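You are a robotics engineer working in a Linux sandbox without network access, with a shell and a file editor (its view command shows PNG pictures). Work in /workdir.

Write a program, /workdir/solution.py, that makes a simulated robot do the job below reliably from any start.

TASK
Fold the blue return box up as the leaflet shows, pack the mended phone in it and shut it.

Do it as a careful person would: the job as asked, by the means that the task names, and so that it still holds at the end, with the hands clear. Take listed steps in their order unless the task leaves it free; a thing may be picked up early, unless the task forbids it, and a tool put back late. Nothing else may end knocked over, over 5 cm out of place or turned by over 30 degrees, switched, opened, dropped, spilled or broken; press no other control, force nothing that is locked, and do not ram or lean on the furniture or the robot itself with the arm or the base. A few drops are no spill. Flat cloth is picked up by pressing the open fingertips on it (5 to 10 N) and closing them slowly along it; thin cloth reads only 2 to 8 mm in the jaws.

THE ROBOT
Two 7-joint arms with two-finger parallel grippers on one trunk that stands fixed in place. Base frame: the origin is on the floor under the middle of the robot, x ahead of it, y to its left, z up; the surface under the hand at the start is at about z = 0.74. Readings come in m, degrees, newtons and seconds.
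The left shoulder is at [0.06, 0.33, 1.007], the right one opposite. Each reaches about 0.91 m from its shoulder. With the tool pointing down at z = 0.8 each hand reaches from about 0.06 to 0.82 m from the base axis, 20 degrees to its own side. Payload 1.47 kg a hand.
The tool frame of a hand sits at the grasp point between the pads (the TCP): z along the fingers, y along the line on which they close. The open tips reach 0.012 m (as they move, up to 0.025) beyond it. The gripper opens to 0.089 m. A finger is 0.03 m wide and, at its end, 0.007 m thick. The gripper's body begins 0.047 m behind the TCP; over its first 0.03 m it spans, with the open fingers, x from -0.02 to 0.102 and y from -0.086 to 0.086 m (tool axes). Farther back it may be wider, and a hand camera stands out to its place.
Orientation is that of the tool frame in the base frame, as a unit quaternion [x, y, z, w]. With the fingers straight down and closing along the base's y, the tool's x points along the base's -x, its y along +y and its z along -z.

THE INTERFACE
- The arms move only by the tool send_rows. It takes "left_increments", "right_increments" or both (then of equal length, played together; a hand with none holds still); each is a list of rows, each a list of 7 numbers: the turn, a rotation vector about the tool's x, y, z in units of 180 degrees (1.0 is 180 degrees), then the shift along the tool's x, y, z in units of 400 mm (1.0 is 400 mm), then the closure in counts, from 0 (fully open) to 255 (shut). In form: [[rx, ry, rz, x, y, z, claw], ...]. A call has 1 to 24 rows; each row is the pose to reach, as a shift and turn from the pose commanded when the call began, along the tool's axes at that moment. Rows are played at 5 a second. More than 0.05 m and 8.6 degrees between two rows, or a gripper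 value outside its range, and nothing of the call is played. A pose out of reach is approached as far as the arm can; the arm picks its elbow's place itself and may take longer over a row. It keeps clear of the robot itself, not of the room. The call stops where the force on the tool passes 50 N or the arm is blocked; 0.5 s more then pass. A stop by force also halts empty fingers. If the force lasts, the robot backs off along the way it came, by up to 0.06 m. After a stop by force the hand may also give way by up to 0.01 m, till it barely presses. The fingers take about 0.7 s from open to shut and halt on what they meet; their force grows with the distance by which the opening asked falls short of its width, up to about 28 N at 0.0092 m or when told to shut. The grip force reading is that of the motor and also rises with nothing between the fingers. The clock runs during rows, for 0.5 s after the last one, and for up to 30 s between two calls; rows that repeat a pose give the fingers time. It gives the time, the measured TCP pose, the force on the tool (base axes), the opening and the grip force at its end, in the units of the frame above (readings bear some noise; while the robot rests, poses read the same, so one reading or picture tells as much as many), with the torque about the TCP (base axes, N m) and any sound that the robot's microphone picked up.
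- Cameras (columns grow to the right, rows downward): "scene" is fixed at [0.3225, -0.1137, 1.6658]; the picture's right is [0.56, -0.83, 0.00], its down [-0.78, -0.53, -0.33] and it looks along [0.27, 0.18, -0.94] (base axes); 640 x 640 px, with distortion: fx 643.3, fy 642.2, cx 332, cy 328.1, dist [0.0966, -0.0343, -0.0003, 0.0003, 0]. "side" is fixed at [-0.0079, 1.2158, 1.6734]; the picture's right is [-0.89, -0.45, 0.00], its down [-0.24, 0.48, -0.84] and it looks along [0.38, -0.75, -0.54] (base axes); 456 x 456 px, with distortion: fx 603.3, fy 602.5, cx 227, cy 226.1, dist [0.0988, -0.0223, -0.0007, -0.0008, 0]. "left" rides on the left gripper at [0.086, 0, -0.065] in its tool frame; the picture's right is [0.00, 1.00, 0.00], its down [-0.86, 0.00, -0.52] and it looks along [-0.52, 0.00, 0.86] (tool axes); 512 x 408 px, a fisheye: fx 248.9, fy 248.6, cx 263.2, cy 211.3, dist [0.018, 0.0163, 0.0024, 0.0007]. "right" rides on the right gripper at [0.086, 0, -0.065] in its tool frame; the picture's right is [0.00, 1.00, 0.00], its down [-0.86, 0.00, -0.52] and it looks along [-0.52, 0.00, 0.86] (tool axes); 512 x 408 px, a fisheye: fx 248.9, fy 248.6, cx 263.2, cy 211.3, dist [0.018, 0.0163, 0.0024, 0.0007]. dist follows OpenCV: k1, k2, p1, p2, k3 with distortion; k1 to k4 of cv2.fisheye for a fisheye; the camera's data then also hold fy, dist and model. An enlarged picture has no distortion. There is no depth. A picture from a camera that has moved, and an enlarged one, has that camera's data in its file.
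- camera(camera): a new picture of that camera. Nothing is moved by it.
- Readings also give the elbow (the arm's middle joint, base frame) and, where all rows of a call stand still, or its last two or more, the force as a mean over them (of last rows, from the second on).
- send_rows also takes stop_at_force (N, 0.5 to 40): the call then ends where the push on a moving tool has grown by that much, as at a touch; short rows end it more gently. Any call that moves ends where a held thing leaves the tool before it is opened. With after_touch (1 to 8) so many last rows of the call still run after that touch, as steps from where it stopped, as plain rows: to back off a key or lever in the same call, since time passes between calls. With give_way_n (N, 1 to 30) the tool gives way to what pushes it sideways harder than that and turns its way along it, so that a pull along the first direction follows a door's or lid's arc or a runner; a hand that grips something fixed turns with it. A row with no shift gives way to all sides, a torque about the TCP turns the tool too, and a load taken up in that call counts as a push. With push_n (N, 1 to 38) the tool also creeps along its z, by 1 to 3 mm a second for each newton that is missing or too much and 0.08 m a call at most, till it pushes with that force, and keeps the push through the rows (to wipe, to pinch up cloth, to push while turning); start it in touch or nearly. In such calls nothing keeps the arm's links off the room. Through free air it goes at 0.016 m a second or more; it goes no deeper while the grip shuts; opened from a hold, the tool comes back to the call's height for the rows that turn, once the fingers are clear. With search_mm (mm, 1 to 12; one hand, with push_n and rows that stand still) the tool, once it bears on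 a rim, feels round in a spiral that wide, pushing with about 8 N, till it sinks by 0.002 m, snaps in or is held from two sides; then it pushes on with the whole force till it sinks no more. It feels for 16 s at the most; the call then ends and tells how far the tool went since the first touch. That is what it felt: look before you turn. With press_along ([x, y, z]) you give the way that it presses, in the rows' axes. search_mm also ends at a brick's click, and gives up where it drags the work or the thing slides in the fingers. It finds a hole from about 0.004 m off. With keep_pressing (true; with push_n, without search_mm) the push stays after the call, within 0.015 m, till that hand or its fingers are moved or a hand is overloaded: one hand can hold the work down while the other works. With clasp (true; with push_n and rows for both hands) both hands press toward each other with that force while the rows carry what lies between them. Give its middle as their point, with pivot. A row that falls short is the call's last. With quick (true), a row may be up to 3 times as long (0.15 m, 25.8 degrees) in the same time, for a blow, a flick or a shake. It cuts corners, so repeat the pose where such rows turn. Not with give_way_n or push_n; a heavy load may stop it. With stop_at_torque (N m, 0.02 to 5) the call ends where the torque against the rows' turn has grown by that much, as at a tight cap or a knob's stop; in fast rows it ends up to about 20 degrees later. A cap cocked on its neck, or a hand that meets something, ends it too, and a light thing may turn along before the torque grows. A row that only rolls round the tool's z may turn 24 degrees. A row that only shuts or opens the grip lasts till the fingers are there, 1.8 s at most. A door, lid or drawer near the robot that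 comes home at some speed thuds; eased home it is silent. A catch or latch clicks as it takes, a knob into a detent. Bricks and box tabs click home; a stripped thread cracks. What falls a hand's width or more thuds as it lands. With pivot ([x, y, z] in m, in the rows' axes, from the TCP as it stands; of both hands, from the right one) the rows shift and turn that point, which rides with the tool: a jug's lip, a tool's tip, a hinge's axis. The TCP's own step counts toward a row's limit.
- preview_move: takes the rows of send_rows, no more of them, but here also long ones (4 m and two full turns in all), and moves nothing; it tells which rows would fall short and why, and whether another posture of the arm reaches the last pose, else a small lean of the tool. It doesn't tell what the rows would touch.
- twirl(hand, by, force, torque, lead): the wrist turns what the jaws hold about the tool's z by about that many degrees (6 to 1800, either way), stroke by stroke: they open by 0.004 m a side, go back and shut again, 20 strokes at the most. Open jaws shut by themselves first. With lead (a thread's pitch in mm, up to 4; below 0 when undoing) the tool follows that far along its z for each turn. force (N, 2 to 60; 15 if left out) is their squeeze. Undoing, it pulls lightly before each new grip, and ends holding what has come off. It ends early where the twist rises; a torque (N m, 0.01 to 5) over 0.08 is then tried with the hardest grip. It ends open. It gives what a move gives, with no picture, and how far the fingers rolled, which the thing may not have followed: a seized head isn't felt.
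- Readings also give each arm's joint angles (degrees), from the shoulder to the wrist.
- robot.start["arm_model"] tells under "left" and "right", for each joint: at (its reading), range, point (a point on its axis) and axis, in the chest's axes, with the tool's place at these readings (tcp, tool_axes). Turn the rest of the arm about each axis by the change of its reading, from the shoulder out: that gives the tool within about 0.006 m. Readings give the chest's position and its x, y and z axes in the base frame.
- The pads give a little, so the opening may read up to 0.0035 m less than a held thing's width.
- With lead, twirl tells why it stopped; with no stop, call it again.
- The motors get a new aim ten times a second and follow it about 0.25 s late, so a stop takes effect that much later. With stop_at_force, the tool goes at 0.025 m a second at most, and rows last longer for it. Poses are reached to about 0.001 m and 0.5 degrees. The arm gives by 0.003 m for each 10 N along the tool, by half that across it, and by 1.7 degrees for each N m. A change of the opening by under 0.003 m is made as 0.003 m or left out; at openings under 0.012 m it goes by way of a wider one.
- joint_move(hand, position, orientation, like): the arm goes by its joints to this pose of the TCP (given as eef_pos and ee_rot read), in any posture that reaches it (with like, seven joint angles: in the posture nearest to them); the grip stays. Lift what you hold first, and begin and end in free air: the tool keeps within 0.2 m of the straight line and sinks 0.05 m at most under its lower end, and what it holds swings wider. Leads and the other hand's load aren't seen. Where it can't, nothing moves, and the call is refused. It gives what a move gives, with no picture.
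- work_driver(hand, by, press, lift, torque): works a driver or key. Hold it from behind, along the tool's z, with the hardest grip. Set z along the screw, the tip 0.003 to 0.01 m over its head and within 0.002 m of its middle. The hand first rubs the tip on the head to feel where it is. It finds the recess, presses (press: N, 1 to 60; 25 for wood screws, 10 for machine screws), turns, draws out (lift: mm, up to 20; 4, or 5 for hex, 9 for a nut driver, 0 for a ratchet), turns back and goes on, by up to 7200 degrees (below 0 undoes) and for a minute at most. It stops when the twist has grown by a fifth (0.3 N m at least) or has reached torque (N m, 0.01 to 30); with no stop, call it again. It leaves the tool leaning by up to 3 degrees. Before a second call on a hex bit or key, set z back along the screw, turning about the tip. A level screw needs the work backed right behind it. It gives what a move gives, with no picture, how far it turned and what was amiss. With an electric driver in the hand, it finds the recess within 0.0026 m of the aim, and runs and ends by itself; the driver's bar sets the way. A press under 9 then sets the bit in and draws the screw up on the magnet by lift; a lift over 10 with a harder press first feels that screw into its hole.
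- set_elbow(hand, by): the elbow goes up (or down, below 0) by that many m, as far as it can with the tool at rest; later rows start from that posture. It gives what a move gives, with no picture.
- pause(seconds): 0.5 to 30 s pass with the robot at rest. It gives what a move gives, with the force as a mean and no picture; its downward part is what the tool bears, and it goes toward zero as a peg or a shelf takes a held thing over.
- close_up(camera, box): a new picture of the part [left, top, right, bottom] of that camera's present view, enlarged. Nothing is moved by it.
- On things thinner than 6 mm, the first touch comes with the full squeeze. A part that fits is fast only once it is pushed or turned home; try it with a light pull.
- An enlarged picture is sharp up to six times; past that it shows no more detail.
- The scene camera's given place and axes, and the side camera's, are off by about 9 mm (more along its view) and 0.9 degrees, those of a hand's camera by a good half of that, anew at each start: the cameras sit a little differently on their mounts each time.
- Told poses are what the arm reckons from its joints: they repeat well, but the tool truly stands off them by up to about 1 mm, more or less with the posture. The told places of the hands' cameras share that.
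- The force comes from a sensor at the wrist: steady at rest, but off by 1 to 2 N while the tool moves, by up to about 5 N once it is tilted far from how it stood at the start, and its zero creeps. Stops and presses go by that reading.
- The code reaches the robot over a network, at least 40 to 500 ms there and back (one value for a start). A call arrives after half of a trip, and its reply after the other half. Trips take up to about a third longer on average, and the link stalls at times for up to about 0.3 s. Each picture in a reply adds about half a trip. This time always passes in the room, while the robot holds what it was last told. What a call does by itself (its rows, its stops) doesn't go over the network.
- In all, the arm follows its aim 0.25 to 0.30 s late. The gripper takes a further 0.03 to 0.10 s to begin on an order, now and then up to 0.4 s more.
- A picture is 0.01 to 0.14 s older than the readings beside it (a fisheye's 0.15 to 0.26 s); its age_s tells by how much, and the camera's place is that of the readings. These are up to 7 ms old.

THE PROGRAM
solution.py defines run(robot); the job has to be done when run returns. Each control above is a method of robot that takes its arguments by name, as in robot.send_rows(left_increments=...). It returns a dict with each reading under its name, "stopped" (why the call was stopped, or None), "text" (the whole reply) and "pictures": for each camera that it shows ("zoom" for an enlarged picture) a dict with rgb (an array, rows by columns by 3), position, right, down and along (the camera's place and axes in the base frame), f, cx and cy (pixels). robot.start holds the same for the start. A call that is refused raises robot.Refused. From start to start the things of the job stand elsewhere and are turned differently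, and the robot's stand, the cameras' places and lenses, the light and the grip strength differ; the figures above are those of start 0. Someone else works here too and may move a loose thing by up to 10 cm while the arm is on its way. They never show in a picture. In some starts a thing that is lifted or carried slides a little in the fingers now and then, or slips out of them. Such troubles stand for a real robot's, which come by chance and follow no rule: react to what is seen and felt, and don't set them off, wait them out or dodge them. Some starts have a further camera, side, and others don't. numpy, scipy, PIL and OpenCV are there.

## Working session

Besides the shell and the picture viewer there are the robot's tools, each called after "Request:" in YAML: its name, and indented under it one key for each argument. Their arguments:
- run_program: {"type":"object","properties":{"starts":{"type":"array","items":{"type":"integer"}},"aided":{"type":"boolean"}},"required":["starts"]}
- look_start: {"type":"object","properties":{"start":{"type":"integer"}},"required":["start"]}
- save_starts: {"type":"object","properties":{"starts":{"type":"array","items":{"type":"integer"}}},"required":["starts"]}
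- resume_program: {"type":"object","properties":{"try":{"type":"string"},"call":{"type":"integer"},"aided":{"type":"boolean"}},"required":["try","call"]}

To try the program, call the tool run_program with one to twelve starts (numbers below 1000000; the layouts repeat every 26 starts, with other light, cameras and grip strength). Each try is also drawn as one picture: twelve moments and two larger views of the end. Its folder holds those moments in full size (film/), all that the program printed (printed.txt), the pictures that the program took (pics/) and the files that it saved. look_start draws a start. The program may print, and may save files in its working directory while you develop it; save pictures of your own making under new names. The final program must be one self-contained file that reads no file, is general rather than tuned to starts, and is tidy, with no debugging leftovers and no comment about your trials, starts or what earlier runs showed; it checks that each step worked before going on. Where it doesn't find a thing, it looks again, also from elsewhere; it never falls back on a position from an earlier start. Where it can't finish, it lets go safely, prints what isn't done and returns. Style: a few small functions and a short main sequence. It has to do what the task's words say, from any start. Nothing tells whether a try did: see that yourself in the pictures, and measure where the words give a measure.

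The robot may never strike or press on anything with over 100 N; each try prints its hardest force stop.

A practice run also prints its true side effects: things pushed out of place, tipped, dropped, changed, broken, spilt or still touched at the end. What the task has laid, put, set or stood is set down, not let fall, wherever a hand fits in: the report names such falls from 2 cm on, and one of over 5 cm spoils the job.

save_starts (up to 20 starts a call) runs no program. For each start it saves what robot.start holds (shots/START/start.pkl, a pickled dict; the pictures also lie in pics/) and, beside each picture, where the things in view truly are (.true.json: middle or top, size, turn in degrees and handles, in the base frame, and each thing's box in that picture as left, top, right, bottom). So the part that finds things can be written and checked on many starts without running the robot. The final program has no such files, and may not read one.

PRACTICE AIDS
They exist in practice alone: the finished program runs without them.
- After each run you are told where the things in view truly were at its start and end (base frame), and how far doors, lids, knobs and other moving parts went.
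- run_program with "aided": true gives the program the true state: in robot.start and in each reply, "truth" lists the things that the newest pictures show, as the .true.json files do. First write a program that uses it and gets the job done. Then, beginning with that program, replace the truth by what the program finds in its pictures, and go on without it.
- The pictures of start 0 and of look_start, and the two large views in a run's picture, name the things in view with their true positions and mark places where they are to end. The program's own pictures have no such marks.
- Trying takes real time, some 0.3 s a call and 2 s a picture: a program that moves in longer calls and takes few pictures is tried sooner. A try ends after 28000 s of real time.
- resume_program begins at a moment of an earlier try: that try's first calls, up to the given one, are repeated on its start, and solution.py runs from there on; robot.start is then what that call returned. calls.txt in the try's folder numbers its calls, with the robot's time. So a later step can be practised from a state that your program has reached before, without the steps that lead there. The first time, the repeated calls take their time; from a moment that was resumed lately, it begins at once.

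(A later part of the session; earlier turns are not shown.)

Request:
resume_program:
  try: "088_start34"
  call: 226
  aided: true

```text
start 34: the program ran to its end; ended at 331 s after 5 calls; force stops 0; side effects: return box back is still touched; return box right back ear is still touched; return box left back ear is still touched; picture: runs/108_start34/film.png
truly, at the start (base frame, m): blue return box middle [0.581, 0.078, 0.741], turned 7.0 degrees; mended phone middle [0.489, -0.203, 0.748], turned -126.0 degrees; blue return box inside top [0.581, 0.082, 0.743], turned 7.0 degrees; blue return box left back ear middle [0.453, 0.143, 0.741], turned to 0.0 degrees (shut 90.0, open 0.0); blue return box left front ear middle [0.472, -0.014, 0.741], turned to -0.0 degrees (shut 90.0, open 0.0); blue return box left lid wing middle [0.459, 0.226, 0.741], turned to 0.0 degrees (shut 90.0, open 0.0); blue return box left wall top middle [0.433, 0.061, 0.741], turned to 0.0 degrees (shut 90.0, open 0.0); blue return box left outer wall middle [0.46, 0.064, 0.741], turned to 0.0 degrees (shut 90.0, open 0.0); blue return box left inner wall middle [0.406, 0.057, 0.741], turned to 0.0 degrees (shut 90.0, open 0.0); blue return box back wall middle [0.572, 0.158, 0.741], turned to -0.0 degrees (shut 90.0, open 0.0); blue return box lid middle [0.563, 0.237, 0.741], turned to -0.0 degrees (shut 90.0, open 0.0); blue return box front wall middle [0.591, -0.001, 0.741], turned to 0.0 degrees (shut 90.0, open 0.0); blue return box tuck flap middle [0.554, 0.311, 0.741], turned to -0.0 degrees (shut 90.0, open 0.0); blue return box right lid wing middle [0.666, 0.251, 0.741], turned to 0.0 degrees (shut 90.0, open 0.0); blue return box right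 back ear middle [0.691, 0.171, 0.741], turned to 0.0 degrees (shut 90.0, open 0.0); blue return box right outer wall middle [0.703, 0.093, 0.741], turned to 0.0 degrees (shut 90.0, open 0.0)
truly, at the end (base frame, m): blue return box middle [0.519, 0.087, 0.742], turned 98.0 degrees; mended phone middle [0.523, -0.295, 0.748], turned -90.0 degrees; blue return box inside top [0.515, 0.086, 0.743], turned 98.0 degrees; blue return box right back ear middle [0.449, 0.197, 0.764], turned to 7.7 degrees (shut 90.0, open 0.0); blue return box left back ear middle [0.501, -0.012, 0.765], turned to 89.7 degrees (shut 90.0, open 0.0); blue return box left outer wall middle [0.537, -0.035, 0.742], turned to 0.3 degrees (shut 90.0, open 0.0); blue return box left wall top middle [0.541, -0.062, 0.742], turned to -0.0 degrees (shut 90.0, open 0.0); blue return box right outer wall middle [0.501, 0.208, 0.742], turned to 0.1 degrees (shut 90.0, open 0.0); blue return box right lid wing middle [0.426, 0.178, 0.842], turned to 0.2 degrees (shut 90.0, open 0.0); blue return box left lid wing middle [0.456, -0.028, 0.842], turned to 0.3 degrees (shut 90.0, open 0.0); blue return box right wall top middle [0.497, 0.235, 0.742], turned to 0.0 degrees (shut 90.0, open 0.0); blue return box left inner wall middle [0.545, -0.088, 0.742], turned to -0.0 degrees (shut 90.0, open 0.0); blue return box left front ear middle [0.567, -0.006, 0.766], turned to 81.8 degrees (shut 90.0, open 0.0); blue return box right inner wall middle [0.493, 0.262, 0.742], turned to -0.0 degrees (shut 90.0, open 0.0); blue return box back wall middle [0.463, 0.078, 0.766], turned to 88.9 degrees (shut 90.0, open 0.0); blue return box right front ear middle [0.568, 0.213, 0.764], turned to -21.7 degrees (shut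 90.0, open 0.0)
truly, parts that move: blue return box left back ear turns from 90 (shut) to 0 (open) degrees: 0 at the start, -6.3 to 89.7 on the way, 89.7 at the end; blue return box left front ear turns from 90 (shut) to 0 (open) degrees: -0 at the start, -42.4 to 141.5 on the way, 81.8 at the end; blue return box left lid wing turns from 90 (shut) to 0 (open) degrees: 0 at the start, 0 to 0.4 on the way, 0.3 at the end; blue return box left wall top turns from 90 (shut) to 0 (open) degrees: 0 at the start, 0 to 0 on the way, -0 at the end; blue return box left outer wall turns from 90 (shut) to 0 (open) degrees: 0 at the start, 0 to 1.8 on the way, 0.3 at the end; blue return box left inner wall turns from 90 (shut) to 0 (open) degrees: 0 at the start, 0 to 0 on the way, -0 at the end; blue return box back wall turns from 90 (shut) to 0 (open) degrees: -0 at the start, -0 to 137.6 on the way, 88.9 at the end; blue return box lid turns from 90 (shut) to 0 (open) degrees: -0 at the start, -44.7 to 9.7 on the way, -21.4 at the end
```

```bash
cd /workdir; cat runs/108*/log.txt | cut -c1-200; ls runs/108*/pics
```

```text
330s now s=83.8 z=16.7 w=0 F=(18.6,1.3,0.7) [519,87,98] bw=89 lfe=82 lbe=90 rfe=-22 rbe=8
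[1.3, -18.6, 0.7] [-0.12, 0.06, 0.19] [-1.8, 16.9, 5.8]
265_right.json
265_right.png
266_side.json
266_side.png
267_scene.json
267_scene.png
268_left.json
268_left.png
```

```bash
cd /workdir; python3 - <<'E'
from PIL import Image
d='/workdir/runs/108_start34/pics/'
W=Image.new('RGB',(1600,1200))
W.paste(Image.open(d+'265_right.png').crop((136,120,376,300)).resize((800,600),Image.BICUBIC),(0,0))
W.paste(Image.open(d+'267_scene.png').resize((600,600)),(800,0))
W.paste(Image.open(d+'266_side.png').resize((600,600)),(800,600))
W.paste(Image.open(d+'268_left.png').resize((753,600),Image.BICUBIC),(0,600))
W.point(lambda v:int(255*(v/255)**0.6)).save('/workdir/dev/v.png')
E
```

```text
(no output)
```

View /workdir/dev/v.png

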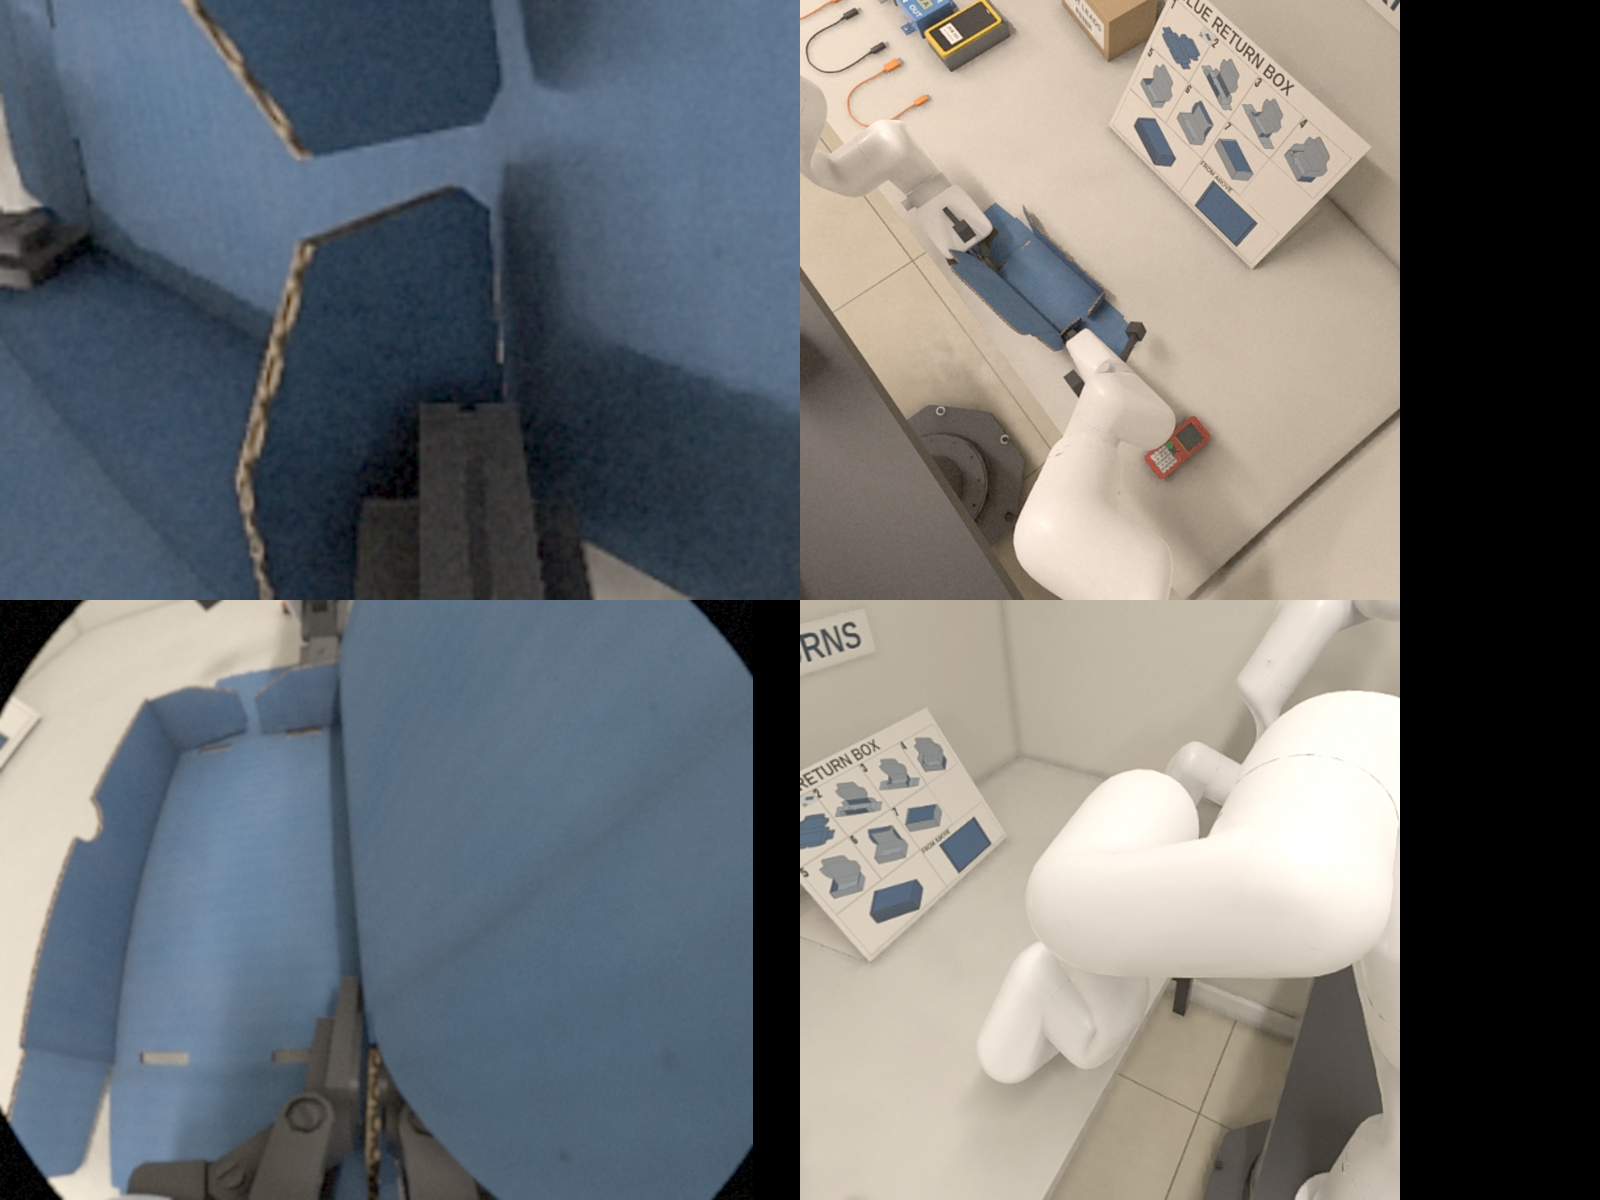

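```bash
cd /workdir && cat src/e_sides.py && cat src/y_main.py
```

```text
def fold_ear(rig, lane, end):
    """Sweep an ear in well past square; end is +1 for the front wall's ear and -1 for the back wall's."""
    def pose(s, inward, z=17):
        return lane.pose(s, z, 50, v=end * (56.4 - inward))

    back = -66 if end > 0 else -48
    rig.go(lane.hand, pose(165, back, 65), pose(150, back, 25), pose(123, back), step=25)
    rig.go(lane.hand, *[pose(*p) for p in ((123, -5), (120, 10), (113, 25), (101, 36), (85, 38), (76, 37), (70, 36))], step=10)
    log(rig, 'ear', lane, K)
    rig.note(rig.robot.pause(seconds=5))
    way_out = (76, 37, 15), (85, 38, 13), (101, 36, 11), (113, 32, 10), (130, 30, 12), (160, 30, 65)
    rig.go(lane.hand, *[pose(*p) for p in way_out], step=12)
    log(rig, 'off', lane, K)


def inner_tip(lane, *stages):
    """Poses for the inner pad's tip at these (s, z, lean, opening)."""
    return [lane.pose(*stage, -1) for stage in stages]


def stand_wall(rig, lane):
    """Stand the outer wall up, bend its top over by pressing close to the fold, and get astride of it."""
    hand = lane.hand
    rig.go(hand, lane.pose(225, 100, 35), lane.pose(225, 30, 35), lane.pose(210, 18, 35), step=25)
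    rig.go(hand, *[lane.pose(s, z, 35) for s, z in ((187, 9), (178, 22), (156, 39), (130, 55), (113, 61), (98, 62))], step=12)
    log(rig, 'rising', lane, K, -1)
    along = rig.aim[hand][1][:, 2]
    rig.go(hand, *[rig.aim[hand]] * 10, push_n=20, along=along, keep_pressing=True)
    log(rig, 'peak', lane, K, -1)
    s, z = lane.where(rig)
    rig.go(hand, *inner_tip(lane, (s, z, 20, 0), *[(s - 2, z - 2, 5, 0)] * 5), swing=4, push_n=20, along=along)
    log(rig, 'corner', lane, K, -1)
    rig.bear(hand)
    rig.go(hand, *inner_tip(lane, (84, 49, 0, 0), (82, 50, -8, 8), (80, 51, -8, 32), (78, 50, -4, 54), (77, 49, 12, 54)), step=4, gape=5)
    log(rig, 'open', lane, K, -1)
    rig.bear(hand)


def catch_wall(rig, lane):
    """Get astride of a side wall that is already curled, and stand it up."""
    rig.go(lane.hand, *inner_tip(lane, (175, 120, 50, 46), (150, 76, 52, 46)), step=25)
    for stage in ((125, 62, 52, 46), (112, 57, 45, 46), (98, 58, 34, 44), (86, 55, 22, 42)):
        rig.go(lane.hand, *inner_tip(lane, stage), step=8)
        log(rig, 'catch', lane, K, -1)


def roll_wall(rig, lane):
    """With the outer finger behind the outer wall, roll the inner wall down over the ears and pinch it home."""
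    hand = lane.hand
    rig.go(hand, *inner_tip(lane, (74, 46, 10, 32)), step=5, gape=6)
    log(rig, 'astride', lane, K, -1)
    rig.go(hand, *inner_tip(lane, (64, 38, 3, 42), (59, 29, 0, 46), (60, 22, 0, 44)), step=5)
    log(rig, 'half', lane, K, -1)
    rig.go(hand, *inner_tip(lane, (65, 14, 0, 39), (69, 9, 0, 35)), step=5)
    log(rig, 'rolled', lane, K, -1)
    rig.go(hand, *inner_tip(lane, (77, 8, 0, 28), (83, 8, 0, 21), (89, 10, 0, 12)), step=4, gape=4)
    log(rig, 'closing', lane, K)
    rig.go(hand, *[lane.pose(95, 11)] * 3, step=3)
    log(rig, 'closed', lane, K)
    rig.go(hand, lane.pose(95, 11, 0, 36), gape=6)
    rig.go(hand, lane.pose(95, 70, 0, 36), step=20)
    log(rig, 'free', lane, K)


def press_top(rig, lane):
    rig.go(lane.hand, lane.pose(91, 66), *[lane.pose(91, 42)] * 3, step=5)
    log(rig, 'pressed', lane, K)
    rig.go(lane.hand, lane.pose(95, 66))


def clamp_back(rig, lane):
    """Pinch the end of the back wall, which stands it upright, and press the box on the table."""
    hand = lane.hand
    rig.go(hand, *rig.swing(hand, lane.pose(200, 120, v=-58)[0], lane.skew - 90 * SIDE[hand], 50))
    rig.go(hand, lane.crosswise(170, 70, 58, 50, -58), lane.crosswise(82, 18, 58, 50, -58), step=20)
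    log(rig, 'astride', lane, K)
    rig.go(hand, lane.crosswise(82, 18, 58, 0, -56.4), gape=8)
    rig.go(hand, *[lane.crosswise(82, 15, 58, 0, -56.4)] * 3, step=3)
    log(rig, 'clamped', lane, K)


def hold_side(rig, lane):
    """Pinch a finished side wall and press it on the table."""
    rig.go(lane.hand, *rig.swing(lane.hand, lane.pose(95, 85)[0], lane.skew, 36))
    rig.go(lane.hand, lane.pose(95, 24, 0, 36), step=20)
    rig.go(lane.hand, lane.pose(95, 24), *[lane.pose(95, 20)] * 3, gape=10)
    log(rig, 'holds', lane, K)


def part(hand, name):
    """The name of the panel that lies on this hand's side while the lid is toward the robot."""
    return f'{OTHER[hand]} {name}'


def fold_side(rig, eyes, hand):
    """Fold the two ears on this hand's side in and lock the side wall over them, while the other hand holds the box."""
    box, ears = eyes.box(), {1: part(hand, 'front ear'), -1: part(hand, 'back ear')}
    outer, top, inner = (part(hand, name) for name in ('outer wall', 'wall top', 'inner wall'))
    park(rig, 22 if hand == 'right' else 6, box.centre[0])
    (clamp_back if hand == 'right' else hold_side)(rig, Lane(box, OTHER[hand]))
    eyes.expect({'back wall': 90})
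    rig.go(hand, *rig.swing(hand, Lane(box, hand).pose(190, 130)[0], Lane(box, hand).skew, 0))
    box = eyes.box()
    if box.angles[outer] < 30:
        for end, ear in ears.items():
            if box.angles[ear] < 65:
                fold_ear(rig, Lane(box, hand), end)
                eyes.expect({ear: 83})
        box = eyes.box()
        if min(box.angles[ear] for ear in ears.values()) < 65:
            raise Trouble('an ear does not stay in')
        if box.height((200 * SIDE[hand], 0)) < 22:
            path = (2, 10, 9), (6.5, 20, 13), (14, 30, 22), (25, 40, 32), (37, 50, 35), (49, 60, 35), (62, 70, 32)
            raise_edge(rig, Lane(box, hand), 201.5, 5, path)
            eyes.expect({outer: 10, top: 9, inner: 20})
            box = eyes.box()
        if box.height((200 * SIDE[hand], 0)) < 22:
            raise Trouble('the side wall slipped off the finger')
    lane, clicks = Lane(box, hand, -12), rig.clicks
    eyes.expect({outer: 90, top: 90, inner: 90}, {ear: 90 for ear in ears.values()})
    if box.angles[outer] < 83:
        (catch_wall if box.angles[outer] > 30 else stand_wall)(rig, lane)
        roll_wall(rig, lane)
    if rig.clicks < clicks + 2:
        press_top(rig, lane)


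def plan(rig, eyes):
    """The steps of the job in order: what each is for, how to tell that it is done, and how to do it."""
    lay = eyes.lay[0]
    near, far = np.clip(500, lay - 83, lay - 53), np.clip(500, lay - 83, lay + 10)
    endways, lengthways = Box(far, 65, 90), Box(far, 0, 0)

    def folded(name, angle):
        return lambda: eyes.box().angles[name] > angle

    def locked(hand, clicks):
        return lambda: eyes.box().angles[part(hand, 'outer wall')] > 75 and rig.clicks >= clicks

    yield 'moving the phone out of the way', lambda: is_clear(eyes.phone()), clear_phone, near
    yield 'sliding the blank into place', lambda: is_square(eyes.box(), near), square_up, near
    yield 'raising the front wall', folded('front wall', 80), raise_front
    yield 'raising the back wall', folded('back wall', 68), raise_back
    yield 'turning the box', lambda: is_at(eyes.box(), endways), turn_by_front, endways
    for hand in ('right', 'left'):
        yield 'locking a side wall', locked(hand, rig.clicks + 2), fold_side, hand
    for hand in ('left', 'right'):
        yield 'folding a wing of the lid', folded(part(hand, 'lid wing'), 72), fold_wing, hand
    yield 'bending the flap', folded('tuck flap', 35), bend_flap
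    yield 'turning the box back', lambda: is_at(eyes.box(), lengthways), turn_by_side, lengthways
    yield 'packing the phone', lambda: is_packed(eyes.phone(), eyes.box()), pack_phone
    yield 'shutting the box', folded('lid', 86), shut_box


def see_to(rig, eyes, what, done, act, *arguments):
    """Do a step till it is seen to be done, with the hands drawn back after each try."""
    reason = 'it did not hold'
    for tries in range(5):
        try:
            if done():
                log(rig, f'== {what} ({tries})', None, K)
                return
            if tries < 4:
                act(rig, eyes, *arguments)
        except (Trouble, rig.robot.Refused) as trouble:
            log(rig, f'TROUBLE {trouble}', None, K)
            reason = trouble
        withdraw(rig)
    raise Trouble(f'{what} ({reason}) and all that comes after it')


def run(robot):
    rig = Rig(robot)
    eyes = Eyes(rig)
    try:
        eyes.calibrate()
        for step in plan(rig, eyes):
            see_to(rig, eyes, *step)
        print('The box is folded and shut, with the phone in it.')
    except (Trouble, robot.Refused) as trouble:
        withdraw(rig)
        print('Not done:', trouble)
```

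```bash
cd /workdir && cat src/a_rig.py && cat src/c_place.py
```

```text
import re
from contextlib import suppress

import cv2
import numpy as np
from scipy.spatial.transform import Rotation

TABLE = 740.0                      # all lengths are in mm, all angles in degrees
UP = np.array([0.0, 0.0, 1.0])
SIDE = {'left': 1, 'right': -1}
OTHER = {'left': 'right', 'right': 'left'}
WIDE = 88.8
MIDDLE = np.array([0.0, 45.0, 0.0])      # of the flat blank, in the box's frame


class Trouble(Exception):
    """A move or a step did not work."""


def sin(a):
    return np.sin(np.radians(a))


def cos(a):
    return np.cos(np.radians(a))


def wrap(a, period=360):
    return (a + period / 2) % period - period / 2


def turn(axis, angle):
    return Rotation.from_rotvec(np.asarray(axis, float) * np.radians(angle)).as_matrix()


def pointing_down(heading):
    """Tool axes with the fingers down and the hand camera toward this heading."""
    return turn(UP, heading) @ np.diag([1.0, -1.0, -1.0])


def reach(width):
    """How far the fingertips stand beyond the TCP at this opening."""
    return np.interp(width, [0, 10, 20, 40, 60, 75, WIDE], [24.6, 25.1, 25.2, 24.1, 20.9, 16.8, 12.1])


def tips_at(point, axes, width):
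    """The pose (TCP, axes, opening) with the middle of the fingertips at this point."""
    return np.asarray(point, float) - axes[:, 2] * reach(width), axes, width


class Rig:
    """The two arms, driven by absolute poses."""

    def __init__(self, robot):
        self.robot, self.aim, self.clicks = robot, {}, 0
        self.note(robot.start)
        for hand in SIDE:
            self.aim[hand] = (*self.pose(hand), self.width(hand) * (self.width(hand) > 2))

    def note(self, reply):
        self.read = reply
        self.clicks += str(reply.get('heard')).count('click')
        return reply

    def pose(self, hand):
        return 1000 * np.array(self.read[hand + '_eef_pos']), Rotation.from_quat(self.read[hand + '_ee_rot']).as_matrix()

    def width(self, hand):
        return 1000 * self.read[hand + '_gripper_width']

    def force(self, hand):
        return np.array(self.read[hand + '_ft_force'])

    def tips(self, hand):
        point, axes = self.pose(hand)
        return point + axes[:, 2] * reach(self.width(hand))

    def settle(self, hand):
        self.aim[hand] = (*self.pose(hand), self.aim[hand][2])

    def bear(self, hand):
        """Reckon the commanded place of a hand under load from the measured one and the arm's give."""
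        self.aim[hand] = (self.pose(hand)[0] - self.force(hand) * [0.6, 0.6, 0.4], *self.aim[hand][1:])

    def steps(self, hand, way, step, swing, gape):
        out, (p0, r0, w0) = [], self.aim[hand]
        for p, r, w in way:
            spin = Rotation.from_matrix(r0.T @ r).as_rotvec()
            n = int(max(np.linalg.norm(p - p0) / step, np.degrees(np.linalg.norm(spin)) / swing, abs(w - w0) / gape)) + 1
            out += [(p0 + (p - p0) * k, r0 @ Rotation.from_rotvec(spin * k).as_matrix(), w0 + (w - w0) * k)
                    for k in np.arange(1, n + 1) / n]
            p0, r0, w0 = p, r, w
        return out

    def rows(self, hand, poses):
        p0, r0, _ = self.aim[hand]
        return [[*(Rotation.from_matrix(r0.T @ r).as_rotvec() / np.pi).tolist(), *(r0.T @ (p - p0) / 400).tolist(),
                 float(np.clip(255 * (1 - w / WIDE), 0, 255))] for p, r, w in poses]

    def move(self, ways, step=35, swing=8, gape=25, along=-UP, laden=False, **options):
        """Run each hand through its poses; gives the reason if the move ended early, and raises if it ran into something.

        Card that snaps away from the pads is reported as lost; that stops only a laden move."""
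        while True:
            runs = {hand: self.steps(hand, way, step, swing, gape) for hand, way in ways.items()}
            count = done = min(max(map(len, runs.values())), 24)
            part = {hand: (run + run[-1:] * count)[:count] for hand, run in runs.items()}
            if 'push_n' in options:
                options['press_along'] = (self.aim[next(iter(ways))][1].T @ along).tolist()
            stop = self.note(self.robot.send_rows(**{h + '_increments': self.rows(h, p) for h, p in part.items()}, **options))['stopped']
            for hand in part:
                self.aim[hand] = part[hand][-1]
            if stop and 'left the tool' in stop and not laden:
                done, stop = int(re.search(r'row (\d+)', stop).group(1)), None
            for hand in part:
                if self.read['stopped']:
                    self.aim[hand] = (*self.pose(hand), part[hand][done - 1][2])
                elif 'push_n' in options:
                    self.aim[hand] = (self.pose(hand)[0], *part[hand][-1][1:])
            if stop and re.search('blocked|its limit', stop):
                raise Trouble('an arm ran into something')
            if stop or not self.read['stopped'] and all(len(run) <= done for run in runs.values()):
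                return stop
            ways = {hand: run[done:] or run[-1:] for hand, run in runs.items()}

    def go(self, hand, *way, **options):
        return self.move({hand: way}, **options)

    def shifted(self, hand, by, width=None):
        point, axes, opening = self.aim[hand]
        return point + by, axes, opening if width is None else width

    def rest(self, hand):
        """Stand still in free air for a steady reading."""
        self.go(hand, *[self.aim[hand]] * 2)
        self.settle(hand)

    def rise(self, hands, by):
        """Lift the hands off whatever they press on."""
        ways = {hand: [self.shifted(hand, UP * by)] for hand in hands}
        for _ in range(2):
            self.move(ways, step=20)
            for hand in hands:
                self.settle(hand)

    def heading(self, hand):
        """Where the hand camera points, counted along the wrist's free range."""
        axes = self.aim[hand][1]
        upright = Rotation.align_vectors([-UP], [axes[:, 2]])[0].apply(axes[:, 0])
        middle = -20 * SIDE[hand]
        return middle + wrap(np.degrees(np.arctan2(upright[1], upright[0])) - middle)

    def swing(self, hand, point, heading, width):
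        """Poses that take the fingertips to a point while the wrist turns to a heading."""
        start, begin = self.aim[hand][0], self.heading(hand)
        goal = tips_at(point, pointing_down(heading), width)[0]
        n = int(abs(heading - begin) / 45) + 1
        return [(start + (goal - start) * k, pointing_down(begin + (heading - begin) * k), width)
                for k in np.arange(1, n + 1) / n]


class Box:
    """The box's frame: the middle of its floor on the table, x along its length, y toward the lid."""

    def __init__(self, x, y, yaw, state=()):
        self.centre, self.yaw, self.axes = np.array([x, y, TABLE]), yaw, turn(UP, yaw)
        self.state, self.angles = state, dict(zip(STATE, state))

    def height(self, point):
        """How far this point of the flat blank is off the table."""
        return CARD.place(self.state, [point])[0, 2] - TABLE

    def at(self, points):
        return self.centre + np.asarray(points, float) @ self.axes.T

    def local(self, points):
        return (np.asarray(points, float) - self.centre) @ self.axes


class Lane:
    """One hand's view of a box that lies about square to the robot.

    s runs from the box's middle out to the hand's own side, v away from the robot and z up."""

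    def __init__(self, box, hand, v=0, skew=None):
        self.box, self.hand, self.v = box, hand, v
        self.skew = wrap(box.yaw, 90) if skew is None else skew
        self.ahead = turn(UP, self.skew)[:, 0]
        self.out = SIDE[hand] * turn(UP, self.skew)[:, 1]

    def pose(self, s, z, lean=0, width=0, pad=0, v=None, pitch=0):
        """Fingertips at (s, z), the tool leaning outward; pad +1 or -1 puts the outer or inner pad there."""
        axes = turn(np.cross(UP, self.ahead), pitch) @ turn(np.cross(UP, self.out), lean) @ pointing_down(self.skew)
        across = -axes[:, 1] * SIDE[self.hand]
        point = self.box.centre + self.out * s + self.ahead * (self.v if v is None else v) + UP * z
        return tips_at(point - across * pad * width / 2, axes, width)

    def crosswise(self, s, z, lean, width, v):
        """Like pose, with the jaws closing along v and the hand camera inward."""
        axes = turn(np.cross(UP, self.out), lean) @ pointing_down(self.skew - 90 * SIDE[self.hand])
        return tips_at(self.box.centre + self.out * s + self.ahead * v + UP * z, axes, width)

    def tilted(self, pose, angle, about=(-56.4, 49.8)):
        """A pose swung toward the robot about a hinge that runs along s through (v, z)."""
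        hinge, axes = self.box.centre + self.ahead * about[0] + UP * about[1], turn(np.cross(self.ahead, UP), angle)
        return hinge + axes @ (pose[0] - hinge), axes @ pose[1], pose[2]

    def where(self, rig, pad=0):
        """(s, z) of the fingertips as measured."""
        point = rig.tips(self.hand) - rig.pose(self.hand)[1][:, 1] * SIDE[self.hand] * pad * rig.width(self.hand) / 2
        return (point - self.box.centre) @ self.out, point[2] - TABLE


def resting_place(hand):
    return np.array([450, 230 * SIDE[hand], TABLE + 230])


def park(rig, shoulder, depth=500):
    """Set both arms' postures at their resting places.

    The right shoulder is turned so that the elbow keeps off the room's wall in the work to come at this depth."""
    shoulder = float(shoulder + 0.13 * (depth - 500))
    for hand, like in (('left', [-26, -18, 36, 127, 11, 68, 5]), ('right', [shoulder, -14, 13.5 - 0.9 * shoulder, 127, 2, 67, 14])):
        point, axes, _ = tips_at(resting_place(hand), pointing_down(0), 0)
        rig.note(rig.robot.joint_move(hand=hand, position=(point / 1000).tolist(), like=like,
                                      orientation=Rotation.from_matrix(axes).as_quat().tolist()))
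        rig.settle(hand)


def at_work(rig):
    return [hand for hand in SIDE if np.linalg.norm(rig.tips(hand) - resting_place(hand)) > 20]


def withdraw(rig):
    """Let go, back off and bring both hands to their resting places."""
    hands = at_work(rig)
    for hand in hands:
        with suppress(Trouble):
            gripping = rig.width(hand) > rig.aim[hand][2] + 1.5
            if gripping:
                rig.go(hand, rig.shifted(hand, 0, 62), gape=10)
            if rig.tips(hand)[2] < TABLE + 200:
                rig.go(hand, rig.shifted(hand, -(100 if gripping else 50) * rig.aim[hand][1][:, 2]), step=25)
                rig.settle(hand)
    if hands:
        with suppress(Trouble):
            rig.move({hand: rig.swing(hand, [*rig.tips(hand)[:2], TABLE + 230], rig.heading(hand), rig.aim[hand][2]) for hand in hands})
            rig.move({hand: rig.swing(hand, resting_place(hand), 0, 0) for hand in hands})
    for hand in hands:
        rig.settle(hand)


def stroke(rig, eyes, box, by, shift):
    """Press two fingertips on the flat blank and turn and slide it about its middle."""
    middle, arms = box.at(MIDDLE), {}
    ring = 24 * np.array([[cos(a), sin(a)] for a in range(0, 360, 45)])
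    for hand in SIDE:
        outward = SIDE[hand] * turn(UP, -by / 2)[:, 1]
        arms[hand] = next(r * outward for r in range(125, 0, -5)
                          if CARD.covers((box.local(middle + r * outward)[:2] + ring)[None]).any(0).sum() == len(ring) or r <= 80)

    def pose(hand, angle, slide, z=3):
        return tips_at(middle + slide + turn(UP, angle) @ arms[hand] + UP * z, pointing_down(angle - by / 2), 0)

    rig.move({hand: [pose(hand, 0, 0, 45)] for hand in SIDE})
    if np.linalg.norm(eyes.box().at(MIDDLE) - middle) > 8:
        return
    rig.move({hand: [pose(hand, 0, 0, 12), pose(hand, 0, 0, 4)] for hand in SIDE})
    with suppress(Trouble):
        rig.move({hand: [pose(hand, 0, 0)] * 4 + [pose(hand, a, 0) for a in np.linspace(0, by, 7)[1:]] + [pose(hand, by, shift)] * 2
                  for hand in SIDE}, step=5, push_n=5, stop_at_force=35)
    log(rig, f'stroke {by:.0f} {shift} F={rig.force("left")[2]:.1f} {rig.force("right")[2]:.1f}', None, 'x')
    rig.rise(SIDE, 45)


def is_square(box, depth):
    return abs(box.yaw) < 5 and np.linalg.norm(box.at(MIDDLE) - [depth, 50, TABLE]) < 18


def square_up(rig, eyes, depth):
    """Bring the flat blank in front of the robot with its lid to the left."""
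    park(rig, 4, depth)
    for _ in range(10):
        box = eyes.box()
        if is_square(box, depth):
            return
        shift = np.array([depth, 50, TABLE]) - box.at(MIDDLE)
        stroke(rig, eyes, box, np.clip(-1.6 * box.yaw, -60, 60) * (np.linalg.norm(shift) < 45), 1.2 * shift)


def phone_pose(point, heading, z, width):
    """Fingertips at this height across the phone; far out the tool leans so that the arm reaches."""
    away = (point - [60, -330, 0]) * [1, 1, 0]
    distance = np.linalg.norm(away)
    axes = turn(np.cross(away / distance, UP), np.clip((distance - 700) / 6, 0, 15)) @ pointing_down(heading)
    span = max(width, 50)
    return tips_at([point[0], point[1], TABLE + z + abs(axes[2, 1]) * span / 2], axes, span)[:2] + (width,)


def take_phone(rig, eyes):
    """Grip the phone across its middle and lift it just off the table."""
    seen = eyes.phone()
    for _ in range(4):
        point, heading = seen[0], 10 + wrap(seen[1] - 10, 180)
        rig.go('right', rig.shifted('right', UP * max(TABLE + 110 - rig.tips('right')[2], 0)),
               phone_pose(point, heading, 110, 84), phone_pose(point, heading, 60, 84))
        seen = eyes.phone()
        if np.linalg.norm(seen[0] - point) < 10 and abs(wrap(seen[1] - heading, 180)) < 10:
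            break
    else:
        raise Trouble('the phone does not lie still')
    point, heading = seen[0], heading + wrap(seen[1] - heading, 180)
    rig.go('right', phone_pose(point, heading, 26, 84))
    if rig.go('right', phone_pose(point, heading, 5, 84), stop_at_force=5) and rig.tips('right')[2] > TABLE + 13:
        raise Trouble('the fingers do not get down beside the phone')
    rig.go('right', phone_pose(point, heading, 5, 56), *[phone_pose(point, heading, 5, 30)] * 2, gape=10)
    rig.go('right', phone_pose(point, heading, 17, 30), step=8, laden=True)
    log(rig, f'phone {rig.width("right"):.1f}', Lane(Box(*point[:2], 0), 'right'), 'x')
    if not 44 < rig.width('right') < 54:
        raise Trouble('the phone is not in the fingers')


def set_phone(rig, way, floor):
    """Carry the phone through these (point, heading, height) and set it down on a floor of this height."""
    point, heading, _ = way[-1]
    lost = rig.go('right', *[phone_pose(*stop, 30) for stop in way], phone_pose(point, heading, floor + 17, 30), step=25, laden=True)
    if lost or rig.width('right') < 44:
        raise Trouble('the phone slipped out of the fingers')
    rig.go('right', phone_pose(point, heading, floor + 2, 30), stop_at_force=2.5)
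    log(rig, 'set down', Lane(Box(*point[:2], 0), 'right'), 'x')


def is_clear(phone):
    point, heading = phone
    return point[1] + 59 * abs(sin(heading)) + 25 * abs(cos(heading)) < -240


def clear_phone(rig, eyes, depth):
    """Lay the phone to the right of the room that the blank needs."""
    park(rig, 6)
    take_phone(rig, eyes)
    set_phone(rig, [(np.array([depth + 20, -295, TABLE]), 0, 17)], 0)
```

```bash
cd /workdir && cat src/f_pack.py && cat src/z_dev.py && cat dev/x2.py && cat mk.sh
```

```text
def take_lid(rig, lane, height):
    """Pinch the lid from above as it leans, this far up from its hinge."""
    def pose(s, d, width):
        return lane.tilted(lane.crosswise(s, 49.8 + d, 20, width, -56.4), -lane.box.angles['lid'])

    rig.go(lane.hand, *rig.swing(lane.hand, lane.pose(110, 240, v=-100)[0], lane.skew - 90 * SIDE[lane.hand], 62))
    rig.go(lane.hand, pose(60, 180, 62), pose(35, height, 62), step=25)
    log(rig, 'astride', lane, K)
    rig.go(lane.hand, pose(35, height, 0), gape=10)
    log(rig, f'lid held {rig.width(lane.hand):.1f}', lane, K)


def fold_wing(rig, eyes, hand):
    """Sweep the lid's wing on this hand's side in well past square, while the other hand holds the lid."""
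    box = eyes.box()
    lane = Lane(box, hand)

    def pose(s, inward, d=64):
        return lane.tilted(lane.pose(87 + s, 49.8 + d, 45, v=inward - 56.4), -box.angles['lid'])

    park(rig, -30 if hand == 'right' else -7, box.centre[0])
    take_lid(rig, Lane(box, OTHER[hand]), 100)
    rig.go(hand, *rig.swing(hand, lane.pose(200, 190, v=-100)[0], lane.skew, 0))
    rig.go(hand, pose(75, -35, 80), pose(26, -32), step=25)
    path = ((26, -5), (24, 10), (17, 24), (6, 33), (-8, 35), (-18, 35), (-25, 34))
    rig.go(hand, *[pose(*p) for p in path], step=10)
    log(rig, 'wing', lane, K)
    rig.note(rig.robot.pause(seconds=10))
    rig.go(hand, *[pose(*p) for p in path[:2:-1]], pose(30, 33), pose(70, 33, 85), step=12)
    log(rig, 'off', lane, K)
    eyes.expect({part(hand, 'lid wing'): 86}, {'lid': -21})


def bend_flap(rig, eyes):
    """Lay the lid back by its flap, which bends the flap forward."""
    box = eyes.box()
    lane, tilt = Lane(box, 'left'), -box.angles['lid']
    park(rig, -7, box.centre[0])
    hold_side(rig, Lane(box, 'right', 25))
    take_lid(rig, lane, 122)
    upright = lane.tilted(rig.aim['left'], -tilt)

    def pose(lid, flap):
        return lane.tilted(lane.tilted(upright, -flap, (-56.4, 159.4)), lid)

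    rig.go('left', *[pose(tilt + (68 - tilt) * k, 105 * k) for k in np.linspace(0, 1, 16)[1:]], step=12)
    log(rig, 'flap', lane, K)
    rig.note(rig.robot.pause(seconds=6))
    rig.go('left', pose(60, 88), pose(52, 72), pose(43, 55), step=12)
    eyes.expect({'lid': -37, 'tuck flap': 53})


def turn_by_side(rig, eyes, goal):
    box = eyes.box()
    park(rig, -22, box.centre[0])
    hold_side(rig, Lane(box, 'right', 25, box.yaw - 90))
    swivel(rig, eyes, box, goal)


def is_packed(phone, box):
    x, y, _ = box.local(phone[0])
    along, across = abs(cos(phone[1] - box.yaw)), abs(sin(phone[1] - box.yaw))
    return abs(x) + 59 * along + 25 * across < 87 and abs(y) + 59 * across + 25 * along < 50


def pack_phone(rig, eyes):
    park(rig, 1, eyes.box().centre[0])
    take_phone(rig, eyes)
    box = eyes.box()
    set_phone(rig, [(box.at((0, y, 0)), box.yaw, z) for y, z in ((-150, 17), (-120, 70), (2, 70))], 3)


def lift_lid(rig, box):
    """Bring the lid up past upright while the other hand pinches the front wall."""
    left, right = Lane(box, 'left'), Lane(box, 'right', -35)
    rig.move({'right': [right.pose(57, 100, 0, 40), right.pose(57, 20, 0, 40)],
              'left': [left.pose(220, 170, 45), left.pose(175, 95, 55)]}, step=25)
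    rig.go('right', right.pose(56.4, 20, 0, 0), right.pose(56.4, 17, 0, 0), gape=10)
    log(rig, 'front pinched', right, K)
    rig.go('left', *[behind(left, 60, 90, a, np.interp(a, [40, 90], [55, 40]), 49.6) for a in np.linspace(32, 118, 10)], step=15)
    log(rig, 'lid', left, K)
    rig.note(rig.robot.pause(seconds=4))
    rig.go('left', behind(left, 60, 90, 90, 40, 49.6), left.pose(110, 120, 40), left.pose(90, 36, 40), step=20)
    rig.go('right', right.pose(56.4, 20, 0, 30))
    rig.go('right', right.pose(56.4, 75, 0, 30), right.pose(120, 200, 0, 50))
    log(rig, 'lid up', left, K)


def tuck_pose(lane, lid, flap, radius=27, width=36):
    """The pose with the outer fingertip this far down the flap and the inner one on the lid; the lid's angle is over level."""
    slope = lid - flap
    s = 109.6 * cos(lid) + radius * cos(slope) - 1.5 * sin(slope)
    z = 109.6 * sin(lid) + radius * sin(slope) + 1.5 * cos(slope)
    depth = 1.5 + s * sin(lid) - z * cos(lid)
    lean = max(np.degrees(np.arcsin(min(depth / width, 1))) - lid, 0) if lid < 60 else 0
    return lane.pose(s - 59, z + 49.8, lean, width, 1)


def press_lid(rig, lane, s):
    """Press the lid home with one fingertip and let its fold set."""
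    rig.go('right', lane.pose(s, 68, 0, 50, -1), *[lane.pose(s, 46, 0, 50, -1)] * 3, step=4)
    log(rig, 'press', lane, K, -1)
    rig.note(rig.robot.pause(seconds=15))
    rig.go('right', lane.pose(s, 70, 0, 50, -1), step=5)
    log(rig, 'shut', lane, K, -1)


def tuck_flap(rig, box):
    """Lower the lid with its flap curled in behind the front wall, and press it shut."""
    left, right = Lane(box, 'left'), Lane(box, 'right', -35)
    rig.go('left', left.pose(63, 36, 40), step=10)
    rig.go('right', right.pose(20, 230, 0, 36), tuck_pose(right, 88, 30), step=25)
    way = ((80, 55), (70, 77), (62, 92), (55, 103), (48, 112), (42, 119), (36, 123), (30, 126), (25, 126), (21, 123),
           (17, 116, 24), (13, 106, 17), (10, 98, 11))
    rig.go('right', *[tuck_pose(right, *stage) for stage in way], step=7)
    log(rig, 'tucked', right, K, 1)
    s, z = right.where(rig, -1)
    rig.go('right', right.pose(s, z - 2, 0, 50, -1), gape=4, swing=5)
    press_lid(rig, right, s + 3)


def shut_box(rig, eyes):
    box = eyes.box()
    park(rig, 2, box.centre[0])
    if box.angles['lid'] < 25:
        lift_lid(rig, box)
        eyes.expect({'lid': 4}, {'tuck flap': 45})
        tuck_flap(rig, eyes.box())
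    elif box.angles['lid'] > 70:
        rig.go('right', Lane(box, 'right', -35).pose(25, 110, 0, 50, -1))
        press_lid(rig, Lane(box, 'right', -35), 25)
    else:
        raise Trouble('the flap missed the box')
    eyes.expect({'lid': 91, 'tuck flap': 88})


# ---- dev helpers
np.set_printoptions(suppress=True, precision=1, linewidth=160)
TRUTH = {}; K = None
import builtins, pickle, inspect
_log = open('log.txt', 'w', buffering=1)
def print(*a, **k):
    builtins.print(*a, **k, file=_log)
    if str(a[0]).startswith(('Not done', 'The box')): builtins.print(*a, **k)
_trace = open('trace.txt', 'w', buffering=1)
SHORT = STATE[:6] + [''.join(w[0] for w in n.split()) for n in NAMES[1:]]
_note = Rig.note
def _noted(self, reply):
    for t in reply.get('truth', []) or []:
        TRUTH[t['name'].replace('blue return box ', '')] = t
    if reply.get('stopped') and 'as much as was asked' not in reply['stopped']:
        print('  STOP', reply['stopped'][:130 if 'left the tool' not in reply['stopped'] else 58], *([reply['left_ft_force'], reply['right_ft_force']] if 'limit' in reply['stopped'] else []))
    _trace.write(' '.join(f'{x:.0f}' for x in [reply['time'], *[v for h in SIDE for v in (*(1000 * np.array(reply[h + '_eef_pos'])), *(1000 * np.array(reply[h + '_elbow'])), *reply[h + '_joint angles'])]]) + '\n')
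    if reply.get('heard'): print('  HEARD', repr(reply['heard']))
    return _note(self, reply)
Rig.note = _noted
def truth_state(T):
    t = T['blue return box']; s = np.r_[1000 * np.array(t['centre'][:2]), TABLE, t['yaw'], t['tilt'], 0, [T[n]['now'] if n in T else 0 for n in NAMES[1:]]]
    if t['tilt'] > 1 and 'back wall' in T: s[:2] = (np.array(T['back wall']['pivot']) * 1000 - turn(UP, t['yaw']) @ [0, 56.4, 0])[:2]
    return s
def brief(s): return f'[{s[0]:.0f},{s[1]:.0f},{wrap(s[3]):.0f}] ' + ' '.join(f'{n}={a:.0f}' for n, a in list(zip(SHORT, s))[4:] if abs(a) > 3)
def errs(s):
    if not TRUTH: return ''
    t = truth_state(TRUTH); e = s - t
    return f'| err ({e[0]:.1f},{e[1]:.1f},{wrap(e[3]):.1f}) ' + ' '.join(f'{n}={a:.0f}/{b:.0f}' for n, a, b in list(zip(SHORT, s, t))[4:] if abs(a - b) > 5)
def log(rig, tag, lane=None, keys=None, pad=0):
    s = f"{rig.read['time']:.0f}s {tag}"
    if lane:
        f = rig.force(lane.hand); a, z = lane.where(rig, pad)
        s += f" s={a:.1f} z={z:.1f} w={rig.width(lane.hand):.0f} F=({f @ lane.out:.1f},{f @ lane.ahead:.1f},{f[2]:.1f})"
    print(s, brief(truth_state(TRUTH)) if TRUTH and not tag.startswith('==') else '')
_look, _box, _phone, _calibrate, _count = Eyes.look, Eyes.box, Eyes.phone, Eyes.calibrate, [0]
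def _looked(self, cameras=CAMERAS):
    self.views = views = _look(self, cameras)
    pics = {v.camera: dict(v.lens, rgb=cv2.imencode('.png', v.lens['rgb'])[1]) for v in views}
    pickle.dump(dict(tag='<'.join(f.function for f in inspect.stack(0)[1:5] if f.function[0] != '_'), pics=pics, truth=dict(TRUTH), time=self.rig.read['time'],
                     state=self.state.copy(), changes=list(self.changes), mounts=dict(self.mounts), casts=self.casts, lay=self.lay), open(f'look{_count[0]:03d}.pkl', 'wb')); _count[0] += 1
    return views
def _boxed(self):
    n = _count[0]; b = _box(self)
    if _count[0] > n: print(f'{self.rig.read["time"]:.0f}s LOOK{n} {share(self.views, b.state):.2f}', brief(b.state), errs(b.state))
    return b
def _phoned(self):
    p = _phone(self); t = TRUTH.get('mended phone')
    print(f'{self.rig.read["time"]:.0f}s PHONE{_count[0] - 1}', p[0][:2], f'{wrap(p[1], 180):.0f}', *(['| err', p[0][:2] - 1000 * np.array(t['centre'][:2]), f'{wrap(p[1] - t["yaw"] - 90, 180):.0f}'] if t else []))
    return p
def _calibrated(self):
    _calibrate(self); print(f'{self.rig.read["time"]:.0f}s == CALIB{_count[0]}', brief(self.state), errs(self.state), 'lay', self.lay[:2])
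Eyes.look, Eyes.box, Eyes.phone, Eyes.calibrate = _looked, _boxed, _phoned, _calibrated


def resumed(robot, look, first, last=99, aims=None, then=None):
    """Go on from a moment of an earlier try; look is a pickled look from before that moment."""
    d = pickle.load(open(look, 'rb')); rig = Rig(robot); robot.start.setdefault('pictures', {}).update({c: dict(p, rgb=cv2.imdecode(p['rgb'], 1)) for c, p in pickle.load(open(look, 'rb'))['pics'].items()}); eyes = Eyes(rig)
    eyes.state, eyes.changes, eyes.mounts, eyes.lay = d['state'], d['changes'], d['mounts'], d['lay']
    eyes.casts = d.get('casts', eyes.casts)
    for h, w in (aims or {}).items(): rig.aim[h] = (*rig.pose(h), w)
    try:
        if then: then(rig, eyes)
        for i, step in enumerate(plan(rig, eyes)):
            if first <= i <= last: see_to(rig, eyes, *step)
    except Trouble as t:
        withdraw(rig); print('Not done:', t)

def run(robot):
    rig = Rig(robot)
    for c in ('right', 'side', 'scene', 'left'):
        with suppress(Exception): robot.camera(camera=c)
    rig.note(robot.pause(seconds=0.5)); log(rig, 'now', Lane(Box(505, 66, 90), 'right'), K)
    print(rig.read['right_ft_force'], rig.read['right_torque'], rig.read['left_ft_force'])
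#!/bin/sh
cd /workdir; cat src/[a-y]_*.py src/z_dev.py "$@" > solution.py; python3 -m py_compile solution.py
```

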